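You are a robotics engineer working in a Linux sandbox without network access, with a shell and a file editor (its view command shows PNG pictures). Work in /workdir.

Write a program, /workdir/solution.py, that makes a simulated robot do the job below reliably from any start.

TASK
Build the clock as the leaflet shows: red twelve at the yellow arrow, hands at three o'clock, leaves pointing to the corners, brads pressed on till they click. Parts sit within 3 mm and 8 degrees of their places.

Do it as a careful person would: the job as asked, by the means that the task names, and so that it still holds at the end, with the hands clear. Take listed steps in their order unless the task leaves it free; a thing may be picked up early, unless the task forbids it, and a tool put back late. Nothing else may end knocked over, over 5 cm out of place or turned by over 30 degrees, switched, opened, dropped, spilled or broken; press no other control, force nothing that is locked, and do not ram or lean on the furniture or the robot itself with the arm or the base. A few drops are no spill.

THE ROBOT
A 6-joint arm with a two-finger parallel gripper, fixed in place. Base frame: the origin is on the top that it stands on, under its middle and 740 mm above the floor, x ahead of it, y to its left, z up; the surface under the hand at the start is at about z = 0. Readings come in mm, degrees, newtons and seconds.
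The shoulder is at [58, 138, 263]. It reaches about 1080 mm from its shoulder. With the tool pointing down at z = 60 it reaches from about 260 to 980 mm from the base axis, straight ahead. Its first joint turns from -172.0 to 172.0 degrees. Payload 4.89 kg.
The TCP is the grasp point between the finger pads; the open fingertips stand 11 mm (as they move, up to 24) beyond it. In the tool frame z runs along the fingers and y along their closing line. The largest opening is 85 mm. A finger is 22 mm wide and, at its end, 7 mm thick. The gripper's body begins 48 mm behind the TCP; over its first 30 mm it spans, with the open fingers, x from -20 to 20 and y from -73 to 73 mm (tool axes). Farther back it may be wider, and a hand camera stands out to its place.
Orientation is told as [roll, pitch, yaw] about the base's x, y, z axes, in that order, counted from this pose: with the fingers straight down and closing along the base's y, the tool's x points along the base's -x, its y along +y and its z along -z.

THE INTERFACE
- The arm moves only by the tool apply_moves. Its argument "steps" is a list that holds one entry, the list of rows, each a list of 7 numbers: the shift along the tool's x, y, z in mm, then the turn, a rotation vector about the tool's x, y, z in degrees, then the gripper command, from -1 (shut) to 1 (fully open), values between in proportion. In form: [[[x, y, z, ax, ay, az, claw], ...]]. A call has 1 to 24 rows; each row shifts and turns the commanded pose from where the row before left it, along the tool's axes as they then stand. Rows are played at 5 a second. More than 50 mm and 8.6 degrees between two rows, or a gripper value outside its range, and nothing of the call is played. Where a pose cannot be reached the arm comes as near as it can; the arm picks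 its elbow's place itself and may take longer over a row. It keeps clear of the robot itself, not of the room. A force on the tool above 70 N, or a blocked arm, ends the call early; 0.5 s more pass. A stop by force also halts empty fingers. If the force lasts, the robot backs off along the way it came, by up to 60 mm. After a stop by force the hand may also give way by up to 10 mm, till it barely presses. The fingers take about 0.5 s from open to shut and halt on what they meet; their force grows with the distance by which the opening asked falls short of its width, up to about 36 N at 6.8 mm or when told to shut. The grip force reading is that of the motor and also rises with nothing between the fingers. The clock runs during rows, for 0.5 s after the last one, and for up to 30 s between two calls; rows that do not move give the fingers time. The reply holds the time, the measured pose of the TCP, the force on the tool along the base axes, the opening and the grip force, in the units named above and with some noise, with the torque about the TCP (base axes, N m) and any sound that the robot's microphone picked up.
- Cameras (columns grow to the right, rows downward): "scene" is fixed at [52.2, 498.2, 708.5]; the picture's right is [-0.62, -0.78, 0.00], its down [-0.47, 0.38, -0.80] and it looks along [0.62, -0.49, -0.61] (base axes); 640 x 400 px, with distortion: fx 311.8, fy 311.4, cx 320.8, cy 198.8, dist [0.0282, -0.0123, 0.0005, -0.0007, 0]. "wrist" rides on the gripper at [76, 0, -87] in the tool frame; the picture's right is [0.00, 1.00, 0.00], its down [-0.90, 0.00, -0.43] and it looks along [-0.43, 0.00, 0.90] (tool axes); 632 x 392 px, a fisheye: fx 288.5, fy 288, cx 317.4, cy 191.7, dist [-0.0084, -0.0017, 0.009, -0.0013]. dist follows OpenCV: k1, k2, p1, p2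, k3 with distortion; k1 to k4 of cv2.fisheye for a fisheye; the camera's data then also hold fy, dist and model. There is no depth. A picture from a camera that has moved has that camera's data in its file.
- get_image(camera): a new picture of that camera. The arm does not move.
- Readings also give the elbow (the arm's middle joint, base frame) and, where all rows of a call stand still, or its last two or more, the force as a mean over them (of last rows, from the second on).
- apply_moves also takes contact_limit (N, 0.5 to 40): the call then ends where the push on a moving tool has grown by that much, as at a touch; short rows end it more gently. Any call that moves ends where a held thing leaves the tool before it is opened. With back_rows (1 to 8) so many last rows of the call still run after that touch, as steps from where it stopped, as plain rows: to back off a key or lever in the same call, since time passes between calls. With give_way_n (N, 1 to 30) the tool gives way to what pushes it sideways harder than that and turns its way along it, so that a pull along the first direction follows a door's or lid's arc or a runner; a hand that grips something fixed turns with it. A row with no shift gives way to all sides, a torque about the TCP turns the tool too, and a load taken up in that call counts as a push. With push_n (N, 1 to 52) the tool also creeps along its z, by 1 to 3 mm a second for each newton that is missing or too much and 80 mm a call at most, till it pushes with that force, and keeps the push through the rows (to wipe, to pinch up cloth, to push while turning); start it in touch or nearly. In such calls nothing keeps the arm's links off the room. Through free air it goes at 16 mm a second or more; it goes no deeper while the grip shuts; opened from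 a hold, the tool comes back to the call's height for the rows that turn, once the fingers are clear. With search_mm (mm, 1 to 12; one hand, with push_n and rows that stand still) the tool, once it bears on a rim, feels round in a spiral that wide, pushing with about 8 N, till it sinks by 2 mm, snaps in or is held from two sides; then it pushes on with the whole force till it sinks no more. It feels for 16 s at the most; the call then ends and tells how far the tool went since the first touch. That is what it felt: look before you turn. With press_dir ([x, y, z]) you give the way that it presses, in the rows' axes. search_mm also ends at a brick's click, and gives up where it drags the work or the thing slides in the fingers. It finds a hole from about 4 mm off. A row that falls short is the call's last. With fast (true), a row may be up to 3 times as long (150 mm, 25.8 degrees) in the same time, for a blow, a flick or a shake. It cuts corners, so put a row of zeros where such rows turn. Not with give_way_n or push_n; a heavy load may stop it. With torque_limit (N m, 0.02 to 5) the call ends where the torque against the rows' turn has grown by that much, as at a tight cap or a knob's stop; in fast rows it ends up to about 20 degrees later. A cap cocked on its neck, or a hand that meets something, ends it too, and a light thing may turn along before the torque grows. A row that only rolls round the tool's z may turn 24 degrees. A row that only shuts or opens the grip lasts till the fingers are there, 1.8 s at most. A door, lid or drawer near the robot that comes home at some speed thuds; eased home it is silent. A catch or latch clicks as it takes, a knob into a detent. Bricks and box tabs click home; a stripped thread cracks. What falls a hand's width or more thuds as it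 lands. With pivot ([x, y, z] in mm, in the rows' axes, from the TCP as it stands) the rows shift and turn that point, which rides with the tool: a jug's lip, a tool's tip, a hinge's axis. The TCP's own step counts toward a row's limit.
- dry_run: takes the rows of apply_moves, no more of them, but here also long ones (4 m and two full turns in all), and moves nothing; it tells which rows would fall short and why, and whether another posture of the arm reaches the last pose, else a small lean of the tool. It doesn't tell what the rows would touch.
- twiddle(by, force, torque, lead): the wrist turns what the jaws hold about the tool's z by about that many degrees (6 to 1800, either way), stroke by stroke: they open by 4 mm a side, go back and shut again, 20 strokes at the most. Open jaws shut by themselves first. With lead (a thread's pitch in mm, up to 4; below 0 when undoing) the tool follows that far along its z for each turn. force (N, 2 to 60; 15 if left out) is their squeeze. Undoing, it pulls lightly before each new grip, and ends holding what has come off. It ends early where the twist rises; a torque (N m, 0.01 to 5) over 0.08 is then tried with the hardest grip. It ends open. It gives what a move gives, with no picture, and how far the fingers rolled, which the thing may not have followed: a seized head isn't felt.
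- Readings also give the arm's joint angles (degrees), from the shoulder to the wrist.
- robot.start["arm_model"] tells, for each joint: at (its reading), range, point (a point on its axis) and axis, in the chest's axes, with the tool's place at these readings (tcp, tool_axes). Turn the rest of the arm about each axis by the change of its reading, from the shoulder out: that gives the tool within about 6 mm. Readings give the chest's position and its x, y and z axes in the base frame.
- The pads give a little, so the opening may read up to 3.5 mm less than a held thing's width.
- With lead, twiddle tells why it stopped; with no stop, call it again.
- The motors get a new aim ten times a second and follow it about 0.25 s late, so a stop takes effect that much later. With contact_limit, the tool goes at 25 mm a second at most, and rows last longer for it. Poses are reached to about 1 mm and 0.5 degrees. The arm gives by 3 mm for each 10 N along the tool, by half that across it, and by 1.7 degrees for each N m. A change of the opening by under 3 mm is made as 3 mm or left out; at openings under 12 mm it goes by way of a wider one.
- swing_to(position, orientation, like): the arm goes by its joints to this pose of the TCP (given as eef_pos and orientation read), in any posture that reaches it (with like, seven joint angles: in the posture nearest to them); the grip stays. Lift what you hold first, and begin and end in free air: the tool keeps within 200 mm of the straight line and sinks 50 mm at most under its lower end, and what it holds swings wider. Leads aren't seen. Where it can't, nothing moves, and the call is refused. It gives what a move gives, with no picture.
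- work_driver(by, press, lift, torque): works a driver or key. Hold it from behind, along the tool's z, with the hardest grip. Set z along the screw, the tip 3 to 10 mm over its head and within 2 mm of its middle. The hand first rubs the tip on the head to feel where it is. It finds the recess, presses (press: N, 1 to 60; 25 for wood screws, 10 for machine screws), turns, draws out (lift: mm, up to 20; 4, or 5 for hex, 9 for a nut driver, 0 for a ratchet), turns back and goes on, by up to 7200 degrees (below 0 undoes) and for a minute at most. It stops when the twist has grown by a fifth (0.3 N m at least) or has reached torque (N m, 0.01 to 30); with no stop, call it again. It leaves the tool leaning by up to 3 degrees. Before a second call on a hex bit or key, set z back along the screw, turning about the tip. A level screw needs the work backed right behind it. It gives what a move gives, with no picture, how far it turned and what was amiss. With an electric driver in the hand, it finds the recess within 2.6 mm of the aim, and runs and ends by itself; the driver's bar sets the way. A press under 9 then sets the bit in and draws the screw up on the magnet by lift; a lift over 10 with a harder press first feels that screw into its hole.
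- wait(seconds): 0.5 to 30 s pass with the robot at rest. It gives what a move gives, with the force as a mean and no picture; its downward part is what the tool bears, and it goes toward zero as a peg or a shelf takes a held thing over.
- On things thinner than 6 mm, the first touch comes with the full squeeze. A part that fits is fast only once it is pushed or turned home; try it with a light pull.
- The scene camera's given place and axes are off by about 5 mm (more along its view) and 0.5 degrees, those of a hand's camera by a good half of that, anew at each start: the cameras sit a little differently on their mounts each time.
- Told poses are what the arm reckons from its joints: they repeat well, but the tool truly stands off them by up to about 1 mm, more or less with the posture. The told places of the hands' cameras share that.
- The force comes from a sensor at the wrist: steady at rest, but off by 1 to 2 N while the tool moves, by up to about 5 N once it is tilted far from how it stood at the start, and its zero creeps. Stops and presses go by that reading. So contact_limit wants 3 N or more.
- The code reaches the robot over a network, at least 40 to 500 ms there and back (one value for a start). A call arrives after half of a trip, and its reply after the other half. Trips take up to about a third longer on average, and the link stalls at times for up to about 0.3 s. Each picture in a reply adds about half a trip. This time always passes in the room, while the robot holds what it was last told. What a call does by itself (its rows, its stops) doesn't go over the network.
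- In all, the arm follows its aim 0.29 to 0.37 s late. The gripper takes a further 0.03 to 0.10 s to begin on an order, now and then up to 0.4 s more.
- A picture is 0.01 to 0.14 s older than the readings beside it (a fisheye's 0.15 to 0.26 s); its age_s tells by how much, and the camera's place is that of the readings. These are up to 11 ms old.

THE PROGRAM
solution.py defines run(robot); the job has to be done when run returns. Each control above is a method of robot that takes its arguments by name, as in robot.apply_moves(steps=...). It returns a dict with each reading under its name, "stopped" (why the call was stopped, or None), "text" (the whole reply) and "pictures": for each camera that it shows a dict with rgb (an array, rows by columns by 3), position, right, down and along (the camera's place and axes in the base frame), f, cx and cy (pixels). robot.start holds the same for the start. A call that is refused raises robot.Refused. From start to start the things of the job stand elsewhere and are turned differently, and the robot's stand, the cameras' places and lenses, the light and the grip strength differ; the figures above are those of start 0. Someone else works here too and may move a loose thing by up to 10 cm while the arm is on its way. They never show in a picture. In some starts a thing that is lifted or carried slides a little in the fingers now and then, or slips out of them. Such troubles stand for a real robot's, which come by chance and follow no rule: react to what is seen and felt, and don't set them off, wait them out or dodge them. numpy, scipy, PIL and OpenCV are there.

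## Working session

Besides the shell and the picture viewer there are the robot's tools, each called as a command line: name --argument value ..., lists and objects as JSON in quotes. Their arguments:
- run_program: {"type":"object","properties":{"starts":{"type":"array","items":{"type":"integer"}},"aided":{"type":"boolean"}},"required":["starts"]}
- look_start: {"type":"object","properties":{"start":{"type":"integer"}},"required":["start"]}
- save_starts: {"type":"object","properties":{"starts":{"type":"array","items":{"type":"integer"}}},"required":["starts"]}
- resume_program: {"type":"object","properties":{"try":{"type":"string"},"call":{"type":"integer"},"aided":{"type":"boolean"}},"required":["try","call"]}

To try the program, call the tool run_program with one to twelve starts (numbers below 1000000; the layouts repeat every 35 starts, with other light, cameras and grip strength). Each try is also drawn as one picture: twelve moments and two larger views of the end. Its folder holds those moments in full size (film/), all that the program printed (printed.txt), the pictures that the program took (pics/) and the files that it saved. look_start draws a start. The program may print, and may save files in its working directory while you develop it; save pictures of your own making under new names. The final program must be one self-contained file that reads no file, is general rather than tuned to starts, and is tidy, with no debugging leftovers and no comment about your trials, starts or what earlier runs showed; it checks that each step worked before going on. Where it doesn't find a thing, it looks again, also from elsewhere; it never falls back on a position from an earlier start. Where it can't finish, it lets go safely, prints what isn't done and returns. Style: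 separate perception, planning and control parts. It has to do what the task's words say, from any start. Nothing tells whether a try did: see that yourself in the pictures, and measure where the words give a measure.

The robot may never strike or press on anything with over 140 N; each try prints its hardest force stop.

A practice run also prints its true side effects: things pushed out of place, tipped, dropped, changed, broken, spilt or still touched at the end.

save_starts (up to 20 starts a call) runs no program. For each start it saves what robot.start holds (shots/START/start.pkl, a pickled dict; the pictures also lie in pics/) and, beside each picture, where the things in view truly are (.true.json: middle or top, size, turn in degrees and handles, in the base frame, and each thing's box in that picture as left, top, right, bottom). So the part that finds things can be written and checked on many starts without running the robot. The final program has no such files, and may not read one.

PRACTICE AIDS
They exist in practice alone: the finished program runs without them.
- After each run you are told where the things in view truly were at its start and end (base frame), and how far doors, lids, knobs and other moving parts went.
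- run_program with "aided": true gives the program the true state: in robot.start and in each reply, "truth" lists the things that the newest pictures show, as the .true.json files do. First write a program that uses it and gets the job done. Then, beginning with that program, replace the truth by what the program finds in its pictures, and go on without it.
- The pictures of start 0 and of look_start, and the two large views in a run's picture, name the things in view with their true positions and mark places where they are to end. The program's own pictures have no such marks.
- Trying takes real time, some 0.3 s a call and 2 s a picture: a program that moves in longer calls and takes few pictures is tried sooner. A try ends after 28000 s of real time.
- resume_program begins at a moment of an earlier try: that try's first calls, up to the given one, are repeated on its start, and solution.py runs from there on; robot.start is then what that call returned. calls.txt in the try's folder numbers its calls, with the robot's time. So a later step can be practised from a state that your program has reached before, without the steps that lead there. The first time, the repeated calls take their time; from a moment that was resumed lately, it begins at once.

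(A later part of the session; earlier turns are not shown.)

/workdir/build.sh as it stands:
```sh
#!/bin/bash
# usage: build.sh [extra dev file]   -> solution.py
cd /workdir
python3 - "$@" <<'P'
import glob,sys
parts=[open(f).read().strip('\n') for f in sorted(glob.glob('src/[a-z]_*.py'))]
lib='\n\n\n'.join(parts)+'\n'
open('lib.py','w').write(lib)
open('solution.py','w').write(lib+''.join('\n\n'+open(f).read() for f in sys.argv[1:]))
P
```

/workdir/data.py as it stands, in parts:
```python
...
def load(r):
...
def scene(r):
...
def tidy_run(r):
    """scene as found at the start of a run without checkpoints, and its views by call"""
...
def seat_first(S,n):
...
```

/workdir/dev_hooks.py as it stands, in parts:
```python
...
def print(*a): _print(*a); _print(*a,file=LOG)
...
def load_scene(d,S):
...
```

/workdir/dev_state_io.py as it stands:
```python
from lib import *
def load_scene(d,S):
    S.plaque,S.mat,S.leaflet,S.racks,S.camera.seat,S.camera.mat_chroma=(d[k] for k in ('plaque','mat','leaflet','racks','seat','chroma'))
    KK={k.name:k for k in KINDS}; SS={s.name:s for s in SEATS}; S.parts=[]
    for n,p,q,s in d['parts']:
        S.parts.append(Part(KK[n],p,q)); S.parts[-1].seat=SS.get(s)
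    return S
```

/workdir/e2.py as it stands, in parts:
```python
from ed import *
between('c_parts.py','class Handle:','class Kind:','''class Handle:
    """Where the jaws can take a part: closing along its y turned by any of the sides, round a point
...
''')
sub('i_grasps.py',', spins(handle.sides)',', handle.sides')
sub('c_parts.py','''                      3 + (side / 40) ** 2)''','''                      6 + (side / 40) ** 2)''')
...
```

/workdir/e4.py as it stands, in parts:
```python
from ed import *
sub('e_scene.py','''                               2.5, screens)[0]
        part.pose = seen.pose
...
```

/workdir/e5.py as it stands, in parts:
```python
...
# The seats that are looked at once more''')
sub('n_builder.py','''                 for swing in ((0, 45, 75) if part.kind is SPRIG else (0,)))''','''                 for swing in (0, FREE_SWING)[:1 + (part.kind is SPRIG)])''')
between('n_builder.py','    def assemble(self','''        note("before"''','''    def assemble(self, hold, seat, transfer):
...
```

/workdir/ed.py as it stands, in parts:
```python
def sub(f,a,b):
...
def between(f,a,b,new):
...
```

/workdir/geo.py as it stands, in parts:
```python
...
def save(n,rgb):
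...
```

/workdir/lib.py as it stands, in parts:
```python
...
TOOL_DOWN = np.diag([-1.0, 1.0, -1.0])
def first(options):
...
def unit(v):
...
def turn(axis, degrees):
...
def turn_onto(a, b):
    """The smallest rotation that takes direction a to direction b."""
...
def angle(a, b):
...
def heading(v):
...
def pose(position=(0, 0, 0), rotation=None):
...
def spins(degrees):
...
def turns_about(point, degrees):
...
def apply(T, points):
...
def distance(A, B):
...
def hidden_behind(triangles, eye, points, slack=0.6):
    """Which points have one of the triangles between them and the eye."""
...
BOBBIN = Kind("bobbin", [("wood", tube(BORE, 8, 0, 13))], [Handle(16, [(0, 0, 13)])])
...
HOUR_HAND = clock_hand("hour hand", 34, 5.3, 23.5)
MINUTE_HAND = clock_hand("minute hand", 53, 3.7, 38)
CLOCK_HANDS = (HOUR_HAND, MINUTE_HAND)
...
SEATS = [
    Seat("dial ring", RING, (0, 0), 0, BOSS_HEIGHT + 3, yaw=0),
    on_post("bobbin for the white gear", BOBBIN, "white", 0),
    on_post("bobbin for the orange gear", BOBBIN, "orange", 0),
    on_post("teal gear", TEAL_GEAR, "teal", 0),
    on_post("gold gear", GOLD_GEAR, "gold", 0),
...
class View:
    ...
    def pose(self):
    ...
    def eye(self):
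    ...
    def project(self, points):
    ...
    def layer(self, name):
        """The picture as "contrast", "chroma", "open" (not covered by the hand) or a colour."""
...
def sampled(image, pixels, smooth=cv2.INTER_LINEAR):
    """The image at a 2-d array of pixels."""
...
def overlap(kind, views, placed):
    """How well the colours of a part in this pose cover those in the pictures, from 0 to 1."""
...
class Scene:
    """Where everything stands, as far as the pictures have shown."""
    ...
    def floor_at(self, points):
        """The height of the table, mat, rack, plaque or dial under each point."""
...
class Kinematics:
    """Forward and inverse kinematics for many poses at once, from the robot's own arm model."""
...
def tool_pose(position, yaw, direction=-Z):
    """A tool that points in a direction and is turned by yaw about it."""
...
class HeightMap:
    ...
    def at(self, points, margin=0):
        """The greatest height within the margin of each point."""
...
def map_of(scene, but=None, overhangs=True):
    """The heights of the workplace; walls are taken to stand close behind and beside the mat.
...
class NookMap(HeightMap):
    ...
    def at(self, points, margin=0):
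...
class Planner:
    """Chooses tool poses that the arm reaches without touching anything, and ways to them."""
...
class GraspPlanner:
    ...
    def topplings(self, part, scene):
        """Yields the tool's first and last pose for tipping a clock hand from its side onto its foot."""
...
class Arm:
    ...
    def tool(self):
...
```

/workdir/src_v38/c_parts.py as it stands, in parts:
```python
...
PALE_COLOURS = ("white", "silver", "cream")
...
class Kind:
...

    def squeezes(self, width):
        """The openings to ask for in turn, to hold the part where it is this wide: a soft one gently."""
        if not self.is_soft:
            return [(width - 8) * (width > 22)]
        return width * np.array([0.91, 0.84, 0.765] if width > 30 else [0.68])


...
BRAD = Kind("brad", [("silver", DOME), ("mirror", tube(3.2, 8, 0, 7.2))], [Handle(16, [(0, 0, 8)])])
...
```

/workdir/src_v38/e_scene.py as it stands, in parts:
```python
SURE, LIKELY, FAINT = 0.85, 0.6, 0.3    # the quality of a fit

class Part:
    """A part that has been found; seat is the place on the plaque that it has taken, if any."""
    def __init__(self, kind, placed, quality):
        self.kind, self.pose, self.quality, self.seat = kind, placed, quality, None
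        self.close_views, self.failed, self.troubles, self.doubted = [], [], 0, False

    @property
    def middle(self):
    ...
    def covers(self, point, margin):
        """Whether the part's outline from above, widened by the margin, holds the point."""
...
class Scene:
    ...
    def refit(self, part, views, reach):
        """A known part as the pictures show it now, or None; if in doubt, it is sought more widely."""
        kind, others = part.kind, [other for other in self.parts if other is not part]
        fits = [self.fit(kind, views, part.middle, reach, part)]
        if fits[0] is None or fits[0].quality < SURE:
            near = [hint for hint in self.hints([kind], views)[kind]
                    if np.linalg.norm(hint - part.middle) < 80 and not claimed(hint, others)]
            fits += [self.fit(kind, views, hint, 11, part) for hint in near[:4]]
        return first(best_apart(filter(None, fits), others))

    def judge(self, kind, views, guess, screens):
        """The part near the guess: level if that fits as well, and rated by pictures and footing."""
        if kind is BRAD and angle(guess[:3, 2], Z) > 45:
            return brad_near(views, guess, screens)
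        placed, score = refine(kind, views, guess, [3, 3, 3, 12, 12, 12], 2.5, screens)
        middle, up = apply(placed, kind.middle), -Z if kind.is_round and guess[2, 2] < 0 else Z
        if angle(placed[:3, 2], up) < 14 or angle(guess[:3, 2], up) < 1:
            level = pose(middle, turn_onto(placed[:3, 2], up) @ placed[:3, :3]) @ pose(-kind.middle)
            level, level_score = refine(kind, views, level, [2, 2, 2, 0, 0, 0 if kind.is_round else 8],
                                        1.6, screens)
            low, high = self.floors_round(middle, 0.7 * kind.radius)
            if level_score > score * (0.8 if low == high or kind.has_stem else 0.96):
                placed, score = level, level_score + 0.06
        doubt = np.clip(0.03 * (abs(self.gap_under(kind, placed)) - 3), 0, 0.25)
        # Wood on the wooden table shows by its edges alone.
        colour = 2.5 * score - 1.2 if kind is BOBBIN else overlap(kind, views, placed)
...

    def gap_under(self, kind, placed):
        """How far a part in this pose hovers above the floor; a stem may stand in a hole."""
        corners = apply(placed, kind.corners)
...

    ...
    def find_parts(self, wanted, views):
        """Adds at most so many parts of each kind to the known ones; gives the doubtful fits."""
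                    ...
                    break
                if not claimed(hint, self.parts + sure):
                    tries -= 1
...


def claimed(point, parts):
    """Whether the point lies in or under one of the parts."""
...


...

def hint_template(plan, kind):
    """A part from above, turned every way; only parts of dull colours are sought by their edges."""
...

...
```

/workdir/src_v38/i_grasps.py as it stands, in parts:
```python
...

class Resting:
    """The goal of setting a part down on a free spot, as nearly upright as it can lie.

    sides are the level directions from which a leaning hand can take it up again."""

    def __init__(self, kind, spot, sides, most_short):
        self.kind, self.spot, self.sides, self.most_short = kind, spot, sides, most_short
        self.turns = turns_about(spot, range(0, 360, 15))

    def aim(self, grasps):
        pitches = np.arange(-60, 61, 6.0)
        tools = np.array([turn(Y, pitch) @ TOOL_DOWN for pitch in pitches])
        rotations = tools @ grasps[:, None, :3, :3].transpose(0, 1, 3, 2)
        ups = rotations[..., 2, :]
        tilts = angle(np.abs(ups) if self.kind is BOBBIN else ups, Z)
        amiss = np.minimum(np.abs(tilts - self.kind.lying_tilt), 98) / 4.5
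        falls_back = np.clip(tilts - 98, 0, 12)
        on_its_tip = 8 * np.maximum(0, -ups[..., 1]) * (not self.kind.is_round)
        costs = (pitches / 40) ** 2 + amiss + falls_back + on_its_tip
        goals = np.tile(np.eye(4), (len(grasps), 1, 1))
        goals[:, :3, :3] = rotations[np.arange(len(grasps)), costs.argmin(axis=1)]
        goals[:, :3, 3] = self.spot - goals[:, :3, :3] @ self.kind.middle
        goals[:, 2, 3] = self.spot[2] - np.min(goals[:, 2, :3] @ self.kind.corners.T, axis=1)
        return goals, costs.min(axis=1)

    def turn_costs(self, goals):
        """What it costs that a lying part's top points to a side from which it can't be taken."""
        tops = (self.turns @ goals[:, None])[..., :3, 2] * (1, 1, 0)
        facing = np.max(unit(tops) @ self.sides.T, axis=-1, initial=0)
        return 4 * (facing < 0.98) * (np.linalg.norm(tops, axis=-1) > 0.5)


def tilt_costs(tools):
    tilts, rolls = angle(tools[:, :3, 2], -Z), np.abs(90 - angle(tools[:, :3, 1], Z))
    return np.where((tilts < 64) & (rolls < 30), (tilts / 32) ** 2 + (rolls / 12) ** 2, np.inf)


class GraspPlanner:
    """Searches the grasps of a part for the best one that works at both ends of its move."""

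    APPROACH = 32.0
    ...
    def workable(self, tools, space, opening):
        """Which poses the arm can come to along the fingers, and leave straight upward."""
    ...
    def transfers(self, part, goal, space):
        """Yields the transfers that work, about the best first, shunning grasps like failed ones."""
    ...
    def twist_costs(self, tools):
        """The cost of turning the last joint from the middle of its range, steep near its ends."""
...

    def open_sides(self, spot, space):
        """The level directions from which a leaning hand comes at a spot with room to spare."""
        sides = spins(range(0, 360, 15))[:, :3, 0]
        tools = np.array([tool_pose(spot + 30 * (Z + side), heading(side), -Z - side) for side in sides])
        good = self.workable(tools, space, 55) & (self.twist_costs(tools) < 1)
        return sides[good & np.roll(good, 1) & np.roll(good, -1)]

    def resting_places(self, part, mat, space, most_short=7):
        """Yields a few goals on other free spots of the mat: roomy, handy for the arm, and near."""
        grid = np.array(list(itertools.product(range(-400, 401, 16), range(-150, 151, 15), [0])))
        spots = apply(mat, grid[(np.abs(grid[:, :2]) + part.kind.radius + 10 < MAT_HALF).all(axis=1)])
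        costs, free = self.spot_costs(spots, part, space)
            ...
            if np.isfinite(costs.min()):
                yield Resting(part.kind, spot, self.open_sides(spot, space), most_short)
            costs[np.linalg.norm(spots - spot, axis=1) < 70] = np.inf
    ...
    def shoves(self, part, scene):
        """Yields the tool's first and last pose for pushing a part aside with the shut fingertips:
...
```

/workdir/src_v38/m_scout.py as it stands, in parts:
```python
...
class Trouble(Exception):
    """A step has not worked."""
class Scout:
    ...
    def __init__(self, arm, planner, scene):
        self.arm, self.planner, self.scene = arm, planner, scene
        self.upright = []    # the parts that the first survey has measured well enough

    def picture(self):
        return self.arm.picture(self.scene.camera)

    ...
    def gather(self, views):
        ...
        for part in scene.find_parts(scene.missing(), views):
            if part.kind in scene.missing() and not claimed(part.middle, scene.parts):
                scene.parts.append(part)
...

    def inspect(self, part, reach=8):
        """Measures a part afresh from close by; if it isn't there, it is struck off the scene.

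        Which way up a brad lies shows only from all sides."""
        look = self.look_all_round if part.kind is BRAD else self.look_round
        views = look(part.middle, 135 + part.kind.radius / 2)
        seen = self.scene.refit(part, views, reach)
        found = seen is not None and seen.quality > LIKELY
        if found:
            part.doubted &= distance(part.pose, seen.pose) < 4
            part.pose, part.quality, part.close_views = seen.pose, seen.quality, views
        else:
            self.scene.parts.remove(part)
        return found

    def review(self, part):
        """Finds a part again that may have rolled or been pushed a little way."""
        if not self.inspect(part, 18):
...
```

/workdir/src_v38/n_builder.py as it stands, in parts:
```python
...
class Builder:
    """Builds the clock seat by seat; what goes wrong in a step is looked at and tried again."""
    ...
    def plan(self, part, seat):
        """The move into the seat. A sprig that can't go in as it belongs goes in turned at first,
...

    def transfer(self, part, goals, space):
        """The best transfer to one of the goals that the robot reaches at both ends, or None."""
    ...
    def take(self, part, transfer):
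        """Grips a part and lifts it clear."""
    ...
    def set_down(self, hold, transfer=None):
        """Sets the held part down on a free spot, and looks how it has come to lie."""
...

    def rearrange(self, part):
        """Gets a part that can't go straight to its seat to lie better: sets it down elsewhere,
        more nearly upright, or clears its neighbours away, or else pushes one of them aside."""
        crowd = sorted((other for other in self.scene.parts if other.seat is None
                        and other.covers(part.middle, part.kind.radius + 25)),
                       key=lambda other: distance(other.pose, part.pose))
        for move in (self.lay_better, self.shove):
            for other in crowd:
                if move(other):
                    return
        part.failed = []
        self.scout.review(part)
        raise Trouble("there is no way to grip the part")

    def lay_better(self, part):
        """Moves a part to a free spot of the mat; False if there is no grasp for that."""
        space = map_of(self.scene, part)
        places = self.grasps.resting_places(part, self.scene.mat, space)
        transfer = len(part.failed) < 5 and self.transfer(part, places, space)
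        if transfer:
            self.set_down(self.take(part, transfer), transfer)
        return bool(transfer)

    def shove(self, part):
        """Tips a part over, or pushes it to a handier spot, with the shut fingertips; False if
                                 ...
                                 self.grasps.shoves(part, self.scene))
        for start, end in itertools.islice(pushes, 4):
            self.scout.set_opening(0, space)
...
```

```bash
cd /workdir && cat > e1.py <<'EOF'
from ed import *
between('i_grasps.py','class Resting:','def tilt_costs','''class Resting:
    """The goal of setting a part down on a free spot, as nearly upright as it can lie.

    sides are the level directions from which a leaning hand can take it up again: those with the
    camera on top, and those with the camera below."""

    PITCHES = np.arange(-72, 73, 6.0)

    def __init__(self, kind, spot, sides, most_short):
        self.kind, self.spot, self.sides, self.most_short = kind, spot, sides, most_short
        self.turns = turns_about(spot, range(0, 360, 15))

    def aim(self, grasps):
        rotations = np.array([turn(Y, pitch) @ TOOL_DOWN for pitch in self.PITCHES])[:, None]
        rotations = rotations @ grasps[:, :3, :3].transpose(0, 2, 1)
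        costs = np.array([self.pitch_costs(pitch, ups, grasps)
                          for pitch, ups in zip(self.PITCHES, rotations[..., 2, :])])
        goals = np.tile(np.eye(4), (len(grasps), 1, 1))
        goals[:, :3, :3] = rotations[costs.argmin(axis=0), np.arange(len(grasps))]
        goals[:, :3, 3] = self.spot - goals[:, :3, :3] @ self.kind.middle
        goals[:, 2, 3] = self.spot[2] - np.min(goals[:, 2, :3] @ self.kind.corners.T, axis=1)
        return goals, costs.min(axis=0)

    def pitch_costs(self, pitch, ups, grasps):
        """What it costs to let go with the tool so pitched, when ups point upward in the part's frame.

        A part that stands on its edge or tip has to lean well over, or it falls back. The tool can
        lean furthest where it holds the part high up."""
        kind = self.kind
        tilts = angle(np.abs(ups) if kind is BOBBIN else ups, Z)
        heights = np.sum(ups * grasps[:, :3, 3], axis=1) - np.min(ups @ kind.corners.T, axis=1)
        amiss = np.minimum(np.abs(tilts - kind.lying_tilt), 98) / 4.5
        on_its_tip = np.maximum(0, -ups[:, 1]) * (not kind.is_round)
        on_edge = (heights - 20 * np.cos(np.radians(pitch)) > 15) & (not kind.has_stem)
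        falls_back = np.clip(tilts - np.where(on_edge, 78, 98), 0, 12)
        costs = (pitch / 40) ** 2 + amiss + falls_back + 8 * on_its_tip * kind.is_soft
        return np.where(abs(pitch) < np.maximum(61, 55 + heights / 2), costs, np.inf)

    def turn_costs(self, goals):
        """What it costs that a part turns the end by which it has to be taken to a closed side:
        its top if it lies on its side, and the hub of a clock hand that lies upside down."""
        axes = (self.turns @ goals[:, None])[..., :3, :3]
        overturned = (axes[..., 2:, 2] < -0.8) & (self.kind in CLOCK_HANDS)
        ends = np.array([axes[..., 2], -axes[..., 1] * overturned]) * (1, 1, 0)
        return sum(4 * (np.max(unit(end) @ sides.T, axis=-1, initial=0) < 0.98)
                   * (np.linalg.norm(end, axis=-1) > 0.5) for end, sides in zip(ends, self.sides))


''')
between('i_grasps.py','    def open_sides','    def resting_places','''    def open_sides(self, spot, space):
        """Yields the level directions from which a leaning hand comes at a spot with room to spare,
        with its camera on top and with its camera below."""
        sides = spins(range(0, 360, 15))[:, :3, 0]
        for back, lean, flip in ((30, 1, 0), (20, 0.7, 180)):
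            tools = np.array([tool_pose(spot + back * way, heading(way) + flip, -way)
                              for way in Z + lean * sides])
            good = self.workable(tools, space, 55) & (self.twist_costs(tools) < 1)
            yield sides[good & np.roll(good, 1) & np.roll(good, -1)]

''')
sub('i_grasps.py','self.open_sides(spot, space), most_short)','list(self.open_sides(spot, space)), most_short)')
EOF
PYTHONPATH=. python3 e1.py && ./build.sh && cat > t_flip.py <<'EOF'
import lib,sys; lib.note=lambda *a:None
from data import *
rng=np.random.default_rng(int(sys.argv[1]))
runs=[r.split('/')[1] for r in glob.glob('runs/05[457]*/ck.pkl')]
for it in range(int(sys.argv[2])):
    r=runs[rng.integers(len(runs))]; C,_=pickle.load(open(f'runs/{r}/ck.pkl','rb'))
    seat=SEATS[rng.choice([3,4,5,6,7,7,7,8,8,8])]; kind=seat.kind
    ck=[k for k in C if C[k]['name']==seat.name]
    if not ck: continue
    S=load_scene(C[ck[0]],Scene()); G=GraspPlanner(Planner(Kinematics(C[ck[0]]['start'])))
    p=first(p for p in S.parts if p.kind is kind)
    if p is None: continue
    sp=map_of(S,p)
    while True:
        spot=apply(S.mat,(rng.uniform(-330,330),rng.uniform(-160,120),0)); spot[2]=S.floor_at(spot)[0]
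        p.pose=pose(spot+kind.corners[:,2].max()*Z,turn(Z,rng.uniform(0,360))@turn(Y,180))
        if (sp.at(apply(p.pose,kind.corners),2)<spot[2]+1.5).all(): break
    out=[]; t0=time.time()
    for step in range(4):
        t=first(t for g in G.resting_places(p,S.mat,sp) for t in G.transfers(p,g,sp))
        if t is None: out.append('NONE shove=%s'%(first(G.shoves(p,S)) is not None)); break
        tl=angle(t.goal[:3,2],Z); out.append('take %.0f leave %.0f tilt %.0f y %.1f sh %.0f'%(angle((p.pose@t.grasp)[:3,2],-Z),angle((t.goal@t.grasp)[:3,2],-Z),tl,t.goal[2,1],t.short))
        if tl<150: break
        p.pose=pose(t.goal[:3,3]*(1,1,0)+(8+kind.corners[:,2].max())*Z,turn_onto(t.goal[:3,2],-Z)@t.goal[:3,:3])
    print(r,kind.name,spot.round(),out,round(time.time()-t0,1))
EOF
(OMP_NUM_THREADS=1 python3 t_flip.py 1 22 > /tmp/a.txt &  OMP_NUM_THREADS=1 python3 t_flip.py 2 22 > /tmp/b.txt; wait); cat /tmp/a.txt /tmp/b.txt
```

```text
057_start122 hour hand [168. -94.   8.] ['NONE shove=True'] 6.3
057_start151 orange gear [568. 184.  28.] ['take 54 leave 66 tilt 60 y 0.8 sh 0'] 1.0
057_start121 hour hand [540. 232.   8.] ['take 0 leave 0 tilt 180 y 0.0 sh 0', 'take 36 leave 66 tilt 78 y -0.9 sh 0'] 0.5
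054_start85 white gear [353. -66.   8.] ['take 48 leave 66 tilt 66 y 0.5 sh 0'] 1.2
057_start124 hour hand [723. 272.   8.] ['take 36 leave 66 tilt 78 y -1.0 sh 0'] 0.3
054_start108 hour hand [166. -53.   8.] ['NONE shove=True'] 5.4
055_start110 hour hand [680. 222.   8.] ['take 36 leave 66 tilt 78 y -0.9 sh 0'] 0.3
057_start151 hour hand [664. 127.   8.] ['take 36 leave 66 tilt 78 y -0.9 sh 0'] 0.3
055_start116 hour hand [297.  35.   8.] ['take 18 leave 60 tilt 102 y 0.9 sh 5'] 0.3
054_start85 hour hand [255. -26.   8.] ['NONE shove=True'] 2.3
054_start108 gold gear [716. 181.   8.] ['take 42 leave 66 tilt 72 y -0.8 sh 0'] 1.6
055_start110 minute hand [416. 104.  34.] ['take 48 leave 72 tilt 60 y -0.8 sh 0'] 1.2
055_start110 hour hand [ 412. -123.    8.] ['take 0 leave 0 tilt 180 y 0.0 sh 0', 'take 36 leave 66 tilt 78 y -0.9 sh 0'] 0.6
057_start122 white gear [608. 212.   8.] ['take 48 leave 66 tilt 66 y -0.2 sh 0'] 1.0
054_start99 hour hand [ 318. -216.    8.] ['take 36 leave 66 tilt 78 y -0.9 sh 0'] 0.3
054_start85 hour hand [622. 112.   8.] ['take 18 leave 60 tilt 102 y 0.9 sh 5'] 0.3
055_start110 minute hand [717. 186.   8.] ['take 30 leave 72 tilt 78 y -0.9 sh 0'] 0.3
054_start110 orange gear [399. 192.   8.] ['take 48 leave 66 tilt 66 y 0.8 sh 0'] 0.6
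055_start112 hour hand [658. 203.   8.] ['take 36 leave 66 tilt 78 y -0.9 sh 0'] 0.3
054_start113 minute hand [404. 121.  29.] ['take 36 leave 72 tilt 72 y -0.9 sh 0'] 0.3
055_start110 white gear [447. -46.  27.] ['take 54 leave 66 tilt 60 y 0.4 sh 0'] 0.9
057_start115 teal gear [ 330. -254.   28.] ['take 0 leave 0 tilt 180 y -0.0 sh 0', 'take 0 leave 0 tilt 180 y -0.0 sh 0', 'take 0 leave 0 tilt 180 y -0.0 sh 0', 'take 0 leave 0 tilt 180 y -0.0 sh 0'] 31.1
055_start112 hour hand [ 319. -191.    8.] ['take 36 leave 66 tilt 78 y -0.9 sh 0'] 1.1
057_start115 minute hand [ 712. -201.    8.] ['take 36 leave 72 tilt 72 y -0.9 sh 0'] 1.2
055_start117 hour hand [ 313. -145.    8.] ['take 36 leave 66 tilt 78 y -0.9 sh 0'] 0.3
055_start114 hour hand [359. -87.   8.] ['take 0 leave 0 tilt 180 y 0.0 sh 0', 'take 0 leave 0 tilt 180 y 0.0 sh 0', 'take 0 leave 0 tilt 180 y 0.0 sh 0', 'take 0 leave 0 tilt 180 y 0.0 sh 0'] 1.6
057_start124 hour hand [398.  60.  28.] ['take 36 leave 66 tilt 78 y -0.9 sh 0'] 0.3
054_start85 white gear [545. 324.   8.] ['take 48 leave 66 tilt 66 y -0.8 sh 0'] 0.6
055_start112 hour hand [ 328. -206.    8.] ['take 36 leave 66 tilt 78 y -0.9 sh 0'] 0.3
055_start116 minute hand [494. -13.  28.] ['take 30 leave 72 tilt 78 y -0.9 sh 0'] 0.3
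054_start108 gold gear [539. 271.   8.] ['take 48 leave 66 tilt 66 y -0.5 sh 0'] 1.3
054_start110 gold gear [738. 204.   8.] ['take 48 leave 66 tilt 66 y 0.5 sh 0'] 0.8
057_start123 hour hand [549.  98.  35.] ['take 30 leave 60 tilt 90 y 1.0 sh 6'] 0.4
057_start124 minute hand [417. -14.   8.] ['take 36 leave 72 tilt 72 y -1.0 sh 0'] 0.3
054_start105 hour hand [213. -81.   8.] ['NONE shove=True'] 1.9
057_start125 hour hand [622. 301.   8.] ['take 42 leave 66 tilt 72 y -0.8 sh 0'] 0.3
057_start123 minute hand [707. 384.   8.] ['take 36 leave 72 tilt 72 y -0.9 sh 0'] 0.3
055_start114 minute hand [613. 388.   8.] ['take 36 leave 72 tilt 72 y -0.9 sh 0'] 0.3
054_start108 hour hand [445. 228.   8.] ['take 36 leave 66 tilt 78 y -1.0 sh 0'] 0.3
057_start125 orange gear [340. 133.   8.] ['take 48 leave 66 tilt 66 y 0.9 sh 0'] 0.8
057_start125 white gear [437. 113.  35.] ['take 60 leave 66 tilt 54 y -0.8 sh 0'] 0.5
```

```bash
cd /workdir && cat > t_g.py <<'EOF'
import lib,sys; lib.note=lambda *a:None
from data import *
for r,seat,spot in (('057_start115',SEATS[3],(330,-254,28)),('055_start114',SEATS[7],(359,-87,8))):
    C,_=pickle.load(open(f'runs/{r}/ck.pkl','rb')); kind=seat.kind
    ck=[k for k in C if C[k]['name']==seat.name]
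    S=load_scene(C[ck[0]],Scene()); G=GraspPlanner(Planner(Kinematics(C[ck[0]]['start'])))
    p=first(p for p in S.parts if p.kind is kind); sp=map_of(S,p)
    p.pose=pose(spot+kind.corners[:,2].max()*Z,turn(Z,60)@turn(Y,180))
    print(r,S.plaque[:3,3],S.mat[:3,3],heading(S.mat[:3,1]))
    for step in range(3):
        ts=[]
        for g in G.resting_places(p,S.mat,sp):
            t=first(G.transfers(p,g,sp)); ts.append(t)
            print('  ',step,g.spot,[[round(heading(s)) for s in x] for x in g.sides],t and 'take %.0f leave %.0f tilt %.0f y %.1f sh %.0f'%(angle((p.pose@t.grasp)[:3,2],-Z),angle((t.goal@t.grasp)[:3,2],-Z),angle(t.goal[:3,2],Z),t.goal[2,1],t.short))
        p.pose=ts[0].goal
    h=sp.heights[::2,::2]; im=np.dstack([np.clip(h/4,0,255).astype(np.uint8)]*3)[::-1]; save(f'v/{r}.png',im[100:800,100:700])
save('v/a.png',np.hstack([cv2.imread(f'v/{r}.png') for r in ('057_start115','055_start114')]))
EOF
OMP_NUM_THREADS=1 python3 t_g.py
```

```text
057_start115 [ 450.42 -274.31   27.98] [ 450.74 -304.2     8.  ] -90.00840435508297
   0 [ 226.74 -304.17    8.  ] [[0, 15, 30, 45, -120, -45, -30, -15], [0, 15, 30, 45, -15]] take 0 leave 0 tilt 180 y -0.0 sh 0
   0 [ 658.76 -169.23    8.  ] [[0, 15, 30, 45, 60, 75, 90, 105, -165, -150, -135, -120, -105, -90, -75, -60, -45, -30, -15], [30, 45, 60, 75, 90, 105, 120, 135, 150, 165, -105, -90]] take 54 leave 66 tilt 60 y 0.2 sh 0
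   0 [ 658.74 -319.23    8.  ] [[15, 30, 45, 60, 75, 90, -165, -150], [15, 30, 45, 60, 75, 90, 105, -135, -120, -105]] take 54 leave 66 tilt 60 y 0.2 sh 0
   1 [ 226.74 -304.17    8.  ] [[0, 15, 30, 45, -120, -45, -30, -15], [0, 15, 30, 45, -15]] take 0 leave 0 tilt 180 y -0.0 sh 0
   1 [ 658.76 -169.23    8.  ] [[0, 15, 30, 45, 60, 75, 90, 105, -165, -150, -135, -120, -105, -90, -75, -60, -45, -30, -15], [30, 45, 60, 75, 90, 105, 120, 135, 150, 165, -105, -90]] take 42 leave 66 tilt 72 y 0.5 sh 0
   1 [ 242.75 -229.17    8.  ] [[0, 15, 30, 45, -105, -90, -75, -60, -45, -30, -15], [0, 15, 30, -15]] take 42 leave 66 tilt 72 y 0.5 sh 0
   2 [ 226.74 -304.17    8.  ] [[0, 15, 30, 45, -120, -45, -30, -15], [0, 15, 30, 45, -15]] take 0 leave 0 tilt 180 y -0.0 sh 0
   2 [ 658.76 -169.23    8.  ] [[0, 15, 30, 45, 60, 75, 90, 105, -165, -150, -135, -120, -105, -90, -75, -60, -45, -30, -15], [30, 45, 60, 75, 90, 105, 120, 135, 150, 165, -105, -90]] take 42 leave 66 tilt 72 y 0.5 sh 0
   2 [ 242.75 -229.17    8.  ] [[0, 15, 30, 45, -105, -90, -75, -60, -45, -30, -15], [0, 15, 30, -15]] take 42 leave 66 tilt 72 y 0.5 sh 0
055_start114 [511.62 125.16  28.11] [533.37 104.39   8.  ] -44.97728407219974
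   0 [353.82 -32.86   8.  ] [[0, 15, 30, 45, 60, 75, 90, -105, -90, -75, -60, -45, -30, -15], [30, 45, 60, 75]] take 0 leave 0 tilt 180 y 0.0 sh 0
   0 [712.92 241.64   8.  ] [[75, 90, 105, 120, 135, 150, -120, -105], [75, 90, 105, 120, 135, 150, -90]] take 30 leave 66 tilt 84 y -1.0 sh 0
   0 [595.51 336.34   8.  ] [[0, 15, 30, 45, 60, 75, 90, 105, 120, 135, 150, -120, -105, -90, -75, -60, -45, -30, -15], [75, 90, 105, 120, 135, 150, 165, 180, -165, -60, -45]] take 30 leave 66 tilt 84 y -1.0 sh 0
   1 [407.57 -63.95   8.  ] [[60, 75, 90, -120, -105], [75, 90, 105, -120, -105]] take 0 leave 0 tilt 180 y 0.0 sh 0
   1 [712.92 241.64   8.  ] [[75, 90, 105, 120, 135, 150, -120, -105], [75, 90, 105, 120, 135, 150, -90]] take 36 leave 66 tilt 78 y -0.9 sh 0
   1 [595.51 336.34   8.  ] [[0, 15, 30, 45, 60, 75, 90, 105, 120, 135, 150, -120, -105, -90, -75, -60, -45, -30, -15], [75, 90, 105, 120, 135, 150, 165, 180, -165, -60, -45]] take 36 leave 66 tilt 78 y -0.9 sh 0
   2 [353.82 -32.86   8.  ] [[0, 15, 30, 45, 60, 75, 90, -105, -90, -75, -60, -45, -30, -15], [30, 45, 60, 75]] take 0 leave 0 tilt 180 y 0.0 sh 0
   2 [712.92 241.64   8.  ] [[75, 90, 105, 120, 135, 150, -120, -105], [75, 90, 105, 120, 135, 150, -90]] take 36 leave 66 tilt 78 y -0.9 sh 0
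   2 [595.51 336.34   8.  ] [[0, 15, 30, 45, 60, 75, 90, 105, 120, 135, 150, -120, -105, -90, -75, -60, -45, -30, -15], [75, 90, 105, 120, 135, 150, 165, 180, -165, -60, -45]] take 36 leave 66 tilt 78 y -0.9 sh 0
```

View /workdir/v/a.png

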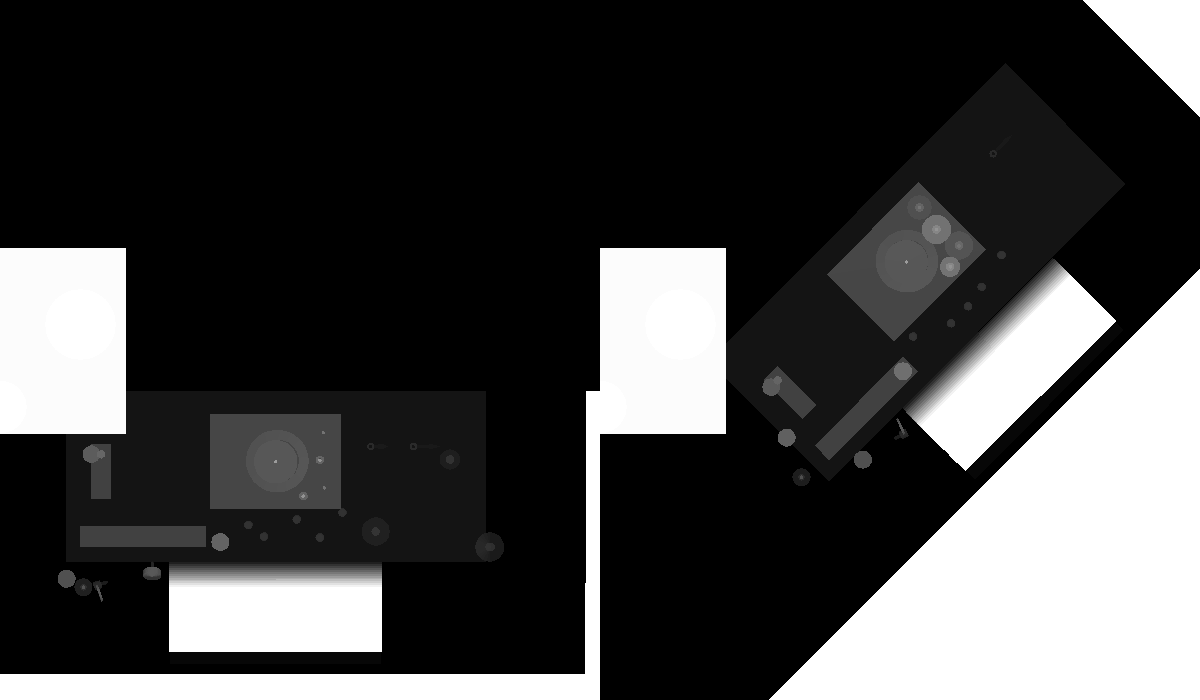

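```bash
cd /workdir && cat > e1.py <<'EOF'
from ed import *
between('n_builder.py','    def lay_better','    def shove','''    def lay_better(self, part):
        """Moves a part to a free spot of the mat; False if there is no grasp for that."""
        transfer = len(part.failed) < 5 and self.plan_rest(part)
        if transfer:
            self.set_down(self.take(part, transfer), transfer)
            part.moves += 1
        return bool(transfer)

''')
sub('n_builder.py','''    def transfer(self, part, goals, space):''','''    def plan_rest(self, part):
        """The move to a free spot where the part won't lie upside down, or else to the most open one.

        A part that has been moved again and again goes to other spots."""
        space, options = map_of(self.scene, part), []
        places = list(self.grasps.resting_places(part, self.scene.mat, space))
        for place in np.roll(places, -(part.moves // 2)):
            transfer = self.transfer(part, [place], space)
            if transfer and angle(transfer.goal[:3, 2], Z) < 110:
                return transfer
            options += [(sum(map(len, place.sides)), transfer)] * bool(transfer)
        return max(options, key=lambda option: option[0], default=(0, None))[1]

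    def transfer(self, part, goals, space):''')
sub('e_scene.py','''        self.close_views, self.failed, self.troubles, self.doubted = [], [], 0, False
''','''        self.close_views, self.failed, self.troubles, self.moves = [], [], 0, 0
        self.doubted = self.accepted = False
''')
EOF
PYTHONPATH=. python3 e1.py && ./build.sh && cat > t_flip.py <<'EOF'
import lib,sys; lib.note=lambda *a:None
from data import *
from scipy.spatial import ConvexHull
rng=np.random.default_rng(int(sys.argv[1]))
runs=[r.split('/')[1] for r in glob.glob('runs/05[457]*/ck.pkl')]
class FS:
    arm=None
    def reaches(s,*a): return True
def lie(kind,mode,yaw,xy,floor):
    a={HOUR_HAND:4,MINUTE_HAND:5}.get(kind,0)
    R=turn(Z,yaw)@{'over':turn(Y,180),'left':turn(X,-a)@turn(Y,90),'right':turn(X,-a)@turn(Y,-90)}[mode]
    return pose((*xy[:2],floor-(kind.corners@R[2]).min()),R)
for it in range(int(sys.argv[2])):
    r=runs[rng.integers(len(runs))]; C,_=pickle.load(open(f'runs/{r}/ck.pkl','rb'))
    seat=SEATS[rng.choice([1,7,7,7,8,8,8])]; kind=seat.kind
    ck=[k for k in C if C[k]['name']==seat.name]
    if not ck: continue
    S=load_scene(C[ck[0]],Scene()); sc=FS(); sc.scene=S; sc.planner=Planner(Kinematics(C[ck[0]]['start'])); B=Builder(sc); G=B.grasps
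    p=first(p for p in S.parts if p.kind is kind and p.seat is None)
    if p is None: continue
    sp=map_of(S,p); mode=rng.choice(['left','right','over'] if kind is not BOBBIN else ['left'])
    while True:
        spot=apply(S.mat,(rng.uniform(-330,330),rng.uniform(-160,120),0)); spot[2]=S.floor_at(spot)[0]
        p.pose=lie(kind,mode,rng.uniform(0,360),spot,spot[2])
        if (sp.at(apply(p.pose,kind.corners),2)<spot[2]+1.5).all(): break
    out=[]; t0=time.time()
    for step in range(4):
        t=B.plan(p,seat)
        if t: out.append('SEAT take %.0f leave %.0f'%(angle((p.pose@t.grasp)[:3,2],-Z),angle((t.goal@t.grasp)[:3,2],-Z))); break
        t=B.plan_rest(p); p.moves+=1
        if t is None: out.append('NONE topple=%s shove=%s'%(first(G.topplings(p,S)) is not None,first(G.shoves(p,S)) is not None)); break
        tl=angle(t.goal[:3,2],Z); out.append('take %.0f leave %.0f tilt %.0f y %.1f sh %.0f'%(angle((p.pose@t.grasp)[:3,2],-Z),angle((t.goal@t.grasp)[:3,2],-Z),tl,t.goal[2,1],t.short))
        if tl<70 or abs(t.goal[2,1])>.5: break
        p.pose=lie(kind,'over' if tl>150 else 'left' if t.goal[2,0]<0 else 'right',heading(t.goal[:3,1])-90,t.goal[:3,3],8)
    print(r,kind.name,mode,spot.round(),out,round(time.time()-t0,1))
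EOF
(OMP_NUM_THREADS=1 python3 t_flip.py 1 28 > /tmp/a.txt 2>&1 &  OMP_NUM_THREADS=1 python3 t_flip.py 2 28 > /tmp/b.txt 2>&1; wait); cat /tmp/a.txt /tmp/b.txt
```

```text
057_start122 hour hand over [703. 123.   8.] ['take 36 leave 66 tilt 78 y -0.9 sh 0'] 1.3
054_start106 minute hand right [278. -89.   8.] ['NONE topple=False shove=True'] 1.8
055_start108 bobbin left [342. -73.   8.] ['SEAT take 36 leave 54'] 0.4
057_start124 minute hand left [469. 212.  28.] ['SEAT take 58 leave 36'] 0.1
054_start105 hour hand left [324.   8.   8.] ['NONE topple=False shove=True'] 0.7
055_start108 minute hand over [355. -60.   8.] ['take 24 leave 72 tilt 84 y -1.0 sh 0'] 0.5
057_start125 minute hand left [ 232. -176.    8.] ['NONE topple=False shove=True'] 1.9
057_start124 minute hand right [699. 162.   8.] ['NONE topple=True shove=True'] 0.7
057_start119 minute hand right [420. -98.  28.] ['NONE topple=True shove=True'] 0.6
055_start112 minute hand right [714. 170.   8.] ['NONE topple=True shove=True'] 0.7
054_start105 minute hand over [453. 139.  35.] ['take 42 leave 72 tilt 66 y -0.9 sh 0'] 0.5
055_start110 minute hand left [248. -68.   8.] ['NONE topple=False shove=True'] 1.4
055_start118 minute hand over [ 162. -101.    8.] ['NONE topple=False shove=False'] 6.4
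054_start108 minute hand over [ 323. -208.    8.] ['take 36 leave 72 tilt 72 y -0.9 sh 0'] 0.6
057_start124 bobbin left [691. 183.   8.] ['SEAT take 36 leave 54'] 0.2
055_start118 minute hand over [717. 186.   8.] ['take 30 leave 72 tilt 78 y -0.9 sh 0'] 0.5
054_start110 hour hand over [295.  20.  27.] ['take 42 leave 66 tilt 72 y -0.9 sh 0'] 0.5
054_start113 minute hand left [589.  40.   8.] ['NONE topple=True shove=False'] 1.2
055_start108 minute hand left [370.  93.  28.] ['NONE topple=True shove=True'] 1.3
054_start108 bobbin left [478. 252.   8.] ['SEAT take 36 leave 54'] 0.2
057_start151 minute hand over [319.  65.  28.] ['take 42 leave 72 tilt 66 y -0.9 sh 0'] 0.6
054_start85 hour hand right [317. -32.   8.] ['NONE topple=False shove=True'] 1.0
055_start118 minute hand right [571. 287.   8.] ['NONE topple=True shove=True'] 0.7
054_start105 hour hand over [ 400. -106.    8.] ['take 36 leave 66 tilt 78 y -0.9 sh 0'] 0.5
055_start110 hour hand left [221. -20.   8.] ['NONE topple=False shove=True'] 2.0
054_start105 minute hand left [634. 258.   8.] ['NONE topple=True shove=True'] 1.6
054_start106 hour hand left [564. 223.   8.] ['NONE topple=True shove=True'] 0.7
055_start118 minute hand over [574. 290.   8.] ['take 36 leave 72 tilt 72 y -0.9 sh 0'] 0.6
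055_start117 minute hand right [362.  -2.  28.] ['NONE topple=True shove=True'] 0.7
055_start110 minute hand right [ 267. -111.    8.] ['NONE topple=False shove=True'] 1.1
057_start124 minute hand left [775. 293.   8.] ['NONE topple=True shove=True'] 0.7
054_start99 hour hand over [270. -89.   8.] ['take 36 leave 66 tilt 78 y -1.0 sh 0'] 0.5
057_start119 minute hand left [432. 148.  28.] ['NONE topple=True shove=True'] 0.7
057_start119 hour hand left [214. -31.   8.] ['NONE topple=False shove=True'] 1.2
055_start117 hour hand right [533. -42.   8.] ['NONE topple=False shove=True'] 0.7
055_start114 bobbin left [466.  62.  28.] ['NONE topple=False shove=True'] 1.1
055_start112 hour hand left [370. -53.  28.] ['NONE topple=True shove=True'] 0.6
057_start119 hour hand right [219.   9.   8.] ['NONE topple=False shove=True'] 1.4
054_start106 hour hand left [219. -30.   8.] ['NONE topple=False shove=True'] 1.2
055_start117 minute hand right [443. 221.   8.] ['NONE topple=False shove=True'] 0.7
057_start124 minute hand right [411. 204.   8.] ['NONE topple=True shove=True'] 0.7
057_start125 hour hand over [597. 170.   8.] ['take 30 leave 66 tilt 84 y -1.0 sh 0'] 0.5
057_start124 minute hand left [658. 273.   8.] ['NONE topple=True shove=True'] 0.7
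057_start125 minute hand over [223.  -2.   8.] ['NONE topple=False shove=True'] 2.9
055_start110 minute hand right [593. 288.   8.] ['NONE topple=True shove=True'] 0.7
054_start113 hour hand right [329. -37.   8.] ['NONE topple=False shove=True'] 0.7
057_start124 hour hand right [211. -10.   8.] ['NONE topple=False shove=True'] 1.3
055_start118 hour hand left [601. 180.   8.] ['NONE topple=True shove=True'] 0.7
055_start108 minute hand left [ 297. -171.    8.] ['NONE topple=False shove=True'] 0.8
```

```bash
cd /workdir && grep -n "claimed\|best_apart" src/*.py && cat > e1.py <<'EOF'
from ed import *
between('n_builder.py','    def rearrange','    def lay_better','''    def rearrange(self, part):
        """Gets a part that can't go straight to its seat to lie better: sets it down elsewhere, more
        nearly upright, or tips it over, or clears its neighbours away, or pushes one of them aside."""
        scene, grasps = self.scene, self.grasps
        crowd = sorted((other for other in scene.parts if other.seat is None
                        and other.covers(part.middle, part.kind.radius + 25)),
                       key=lambda other: distance(other.pose, part.pose))
        if not (any(self.lay_better(other) or self.shove(other, grasps.topplings(other, scene))
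                    for other in crowd)
                or any(self.shove(other, grasps.shoves(other, scene)) for other in crowd)):
            part.failed = []
            self.scout.review(part)
            raise Trouble("there is no way to grip the part")

''')
between('n_builder.py','    def shove(self, part):','        for start, end in itertools.islice(pushes, 4)','''    def shove(self, part, pushes):
        """Gives a part one of these pushes with the shut fingertips; False if none can be made."""
        arm, space = self.arm, map_of(self.scene)
''')
sub('e_scene.py','SURE, LIKELY, FAINT = 0.85, 0.6, 0.3 ','SURE, PROBABLE, LIKELY, FAINT = 0.85, 0.74, 0.6, 0.3 ')
between('e_scene.py','def claimed','def hint_template','''def claimed(point, kind, parts):
    """Whether a part of this kind can't have its middle at the point, for one of the parts is there.

    It can lie across a seated part of another look, though."""
    return any(part.covers(point, 1) and point[2] - part.middle[2] < (8 if part.seat is SEATS[0] else 14)
               and (part.seat is None or part.kind.looks_like(kind)
                    or np.linalg.norm((point - part.middle)[:2]) < 10) for part in parts)


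def best_apart(fits, known):
    """The fits, best first, without those that lie in a better one or in a known part."""
    chosen = []
    for fit in sorted(fits, key=lambda fit: -fit.quality):
        if not claimed(fit.middle, fit.kind, known + chosen):
            chosen.append(fit)
    return chosen


def lie_under(triangles, points):
    return hidden_behind(triangles, points.mean(axis=0) + 500 * Z, points)


def paleness(hand, views, placed):
    """By how much a clock hand in this pose would be lighter than black, where it shows darkest."""
    spine = apply(placed, np.linspace(hand.middle, (0, 0.7 * hand.radius, 1.4), 12))
    return 1.5 + min(np.percentile(sampled(view.layer("chroma"), view.project(spine)[None])[..., 2], 35)
                     for view in views)


''')
sub('e_scene.py','not claimed(hint, others)','not claimed(hint, kind, others)')
sub('e_scene.py','not claimed(hint, self.parts + sure)','not claimed(hint, kind, self.parts + sure)')
sub('c_parts.py','''    def squeezes(self, width):''','''    def looks_like(self, other):
        mains = {self.colours[0], other.colours[0]}
        return len(mains) == 1 or mains <= set(PALE_COLOURS)

    def squeezes(self, width):''')
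sub('e_scene.py','''        doubt = np.clip(0.03 * (abs(self.gap_under(kind, placed)) - 3), 0, 0.25)
''','''        doubt = self.doubt(kind, views, placed, np.concatenate(screens))
''')
sub('e_scene.py','''    def gap_under(self, kind, placed):''','''    def doubt(self, kind, views, placed, solids):
        """What speaks against a fit: that it hovers, that it lies in the floor or in a solid, or that
        a clock hand is no darker than a shadow."""
        gap, corners = self.gap_under(kind, placed), apply(placed, kind.corners)
        rests = gap > 0 and (lie_under(solids, corners - 3 * Z) & ~lie_under(solids, corners + 3 * Z)).any()
        doubt = np.clip(0.03 * (abs(gap) - 3), 0, 0.25) * (not rests)
        if kind in CLOCK_HANDS:
            doubt += np.clip(0.5 * paleness(kind, views, placed), 0, 0.25)
        return doubt

    def gap_under(self, kind, placed):''')
sub('m_scout.py','not claimed(part.middle, scene.parts)','best_apart([part], scene.parts + self.dubious)')
sub('m_scout.py','''well enough

    def picture''','''well enough
        self.dubious = []    # what may be a part, should nothing better turn up

    def picture''')
between('m_scout.py','    def inspect','    def review','''    def inspect(self, part, reach=8):
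        """Measures a part afresh from close by; if it isn't there, it is struck off the scene.

        At a new place it has to show clearly. Which way up a brad lies shows only from all sides."""
        look = self.look_all_round if part.kind is BRAD else self.look_round
        views = look(part.middle, 135 + part.kind.radius / 2)
        seen = self.scene.refit(part, views, reach)
        if seen is not None and seen.quality > LIKELY:
            if seen.quality > PROBABLE or (part.accepted and distance(part.pose, seen.pose) < 20):
                part.doubted &= distance(part.pose, seen.pose) < 4
                part.pose, part.quality, part.close_views, part.accepted = seen.pose, seen.quality, views, True
                return True
            self.dubious.append(seen)
        self.scene.parts.remove(part)
        return False

''')
EOF
PYTHONPATH=. python3 e1.py && ./build.sh && cat > t_e.py <<'EOF'
import lib; lib.note=lambda *a:None
from data import *
S,V=tidy_run('060_start212'); seat_first(S,7)
S.parts=[p for p in S.parts if p.kind is not HOUR_HAND]
def aim(a,b):
    r=[(v.eye,v.tool[:3,:3]@turn(Y,-28)@Z) for v in (a,b)]; A=sum(np.eye(3)-np.outer(d,d) for _,d in r); return np.linalg.solve(A,sum((np.eye(3)-np.outer(d,d))@e for e,d in r))
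N=[n for n in V.numbers if 285<n<600]
for sv in ([V[291],V[294]],[V[n] for n in N if 314<n<365]):
    D=S.find_parts({HOUR_HAND:1},sv); print([(d.middle.round(),round(d.quality,2)) for d in D], [(p.middle,p.quality) for p in S.parts if p.kind is HOUR_HAND])
    S.parts=[p for p in S.parts if p.kind is not HOUR_HAND]
for a,b in zip(N,N[1:]):
    if b-a==3 and max(V[a].eye[2],V[b].eye[2])<215:
        vs=[V[a],V[b]]; p=Part(HOUR_HAND,pose(aim(*vs)),0)
        if not 0<p.middle[2]<60: continue
        f=S.refit(p,vs,8)
        if f: print(a,b,p.middle.round(),f.middle.round(),round(f.tilt),round(f.quality,2),round(overlap(HOUR_HAND,vs,f.pose),2),round(S.gap_under(HOUR_HAND,f.pose),1),round(paleness(HOUR_HAND,vs,f.pose),2))
EOF
OMP_NUM_THREADS=1 python3 t_e.py
```

```text
src/e_scene.py:239:                    if np.linalg.norm(hint - part.middle) < 80 and not claimed(hint, others)]
src/e_scene.py:241:        return first(best_apart(filter(None, fits), others))
src/e_scene.py:395:                sure = best_apart([fit for fit in fits if fit.quality > SURE], self.parts)
src/e_scene.py:398:                if not claimed(hint, self.parts + sure):
src/e_scene.py:401:            fits = best_apart(fits, self.parts)
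src/e_scene.py:407:def claimed(point, parts):
src/e_scene.py:413:def best_apart(fits, known):
src/e_scene.py:417:        if not claimed(fit.middle, known + chosen):
src/m_scout.py:127:            if part.kind in scene.missing() and not claimed(part.middle, scene.parts):
[(array([481., 141.,  45.]), np.float64(0.66)), (array([575.,  90.,  35.]), np.float64(0.47)), (array([499.,  69.,  49.]), np.float64(0.39))] []
[(array([ 475., -245.,    7.]), np.float64(0.75)), (array([ 354., -280.,   26.]), np.float64(0.59)), (array([ 457., -174.,   32.]), np.float64(0.53))] []
297 300 [498.  70.  44.] [501.  62.  53.] 70 0.53 0.24 0.8 -0.0
303 306 [506.  34.  35.] [511.  45.  32.] 60 0.45 0.23 -4.4 -0.03
309 312 [522. 145.  29.] [487. 117.  45.] 0 0.46 0.25 12.7 -0.47
366 369 [ 484. -248.   27.] [ 483. -182.   23.] 102 0.41 0.21 0.1 0.29
396 399 [ 433. -113.   32.] [476. -58.  20.] 70 0.53 0.42 3.6 0.33
435 438 [528.  -4.  33.] [471. -58.  12.] 0 0.28 0.29 -20.5 0.19
506 509 [ 479. -247.   28.] [ 449. -232.   28.] 93 0.59 0.1 20.5 1.14
509 512 [ 476. -246.   25.] [ 449. -232.   28.] 93 0.59 0.1 20.5 1.23
512 515 [ 474. -246.   22.] [ 468. -189.   19.] 120 0.24 0.16 2.6 0.3
515 518 [ 459. -230.   31.] [ 460. -154.   24.] 0 0.48 0.47 -6.2 0.16
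518 521 [ 461. -239.    7.] [ 463. -237.    6.] 118 0.54 0.14 -2.0 0.37
524 527 [417. -96.  11.] [460. -59.  32.] 129 0.22 0.22 -4.1 0.16
530 533 [ 262. -230.   10.] [ 341. -223.   27.] 97 0.38 0.31 -19.9 0.22
555 558 [676. 182.  16.] [684. 192.  13.] 0 0.22 0.09 0.2 -0.03
587 590 [ 352. -288.   16.] [ 377. -262.   15.] 77 0.57 0.38 -4.3 0.22
```

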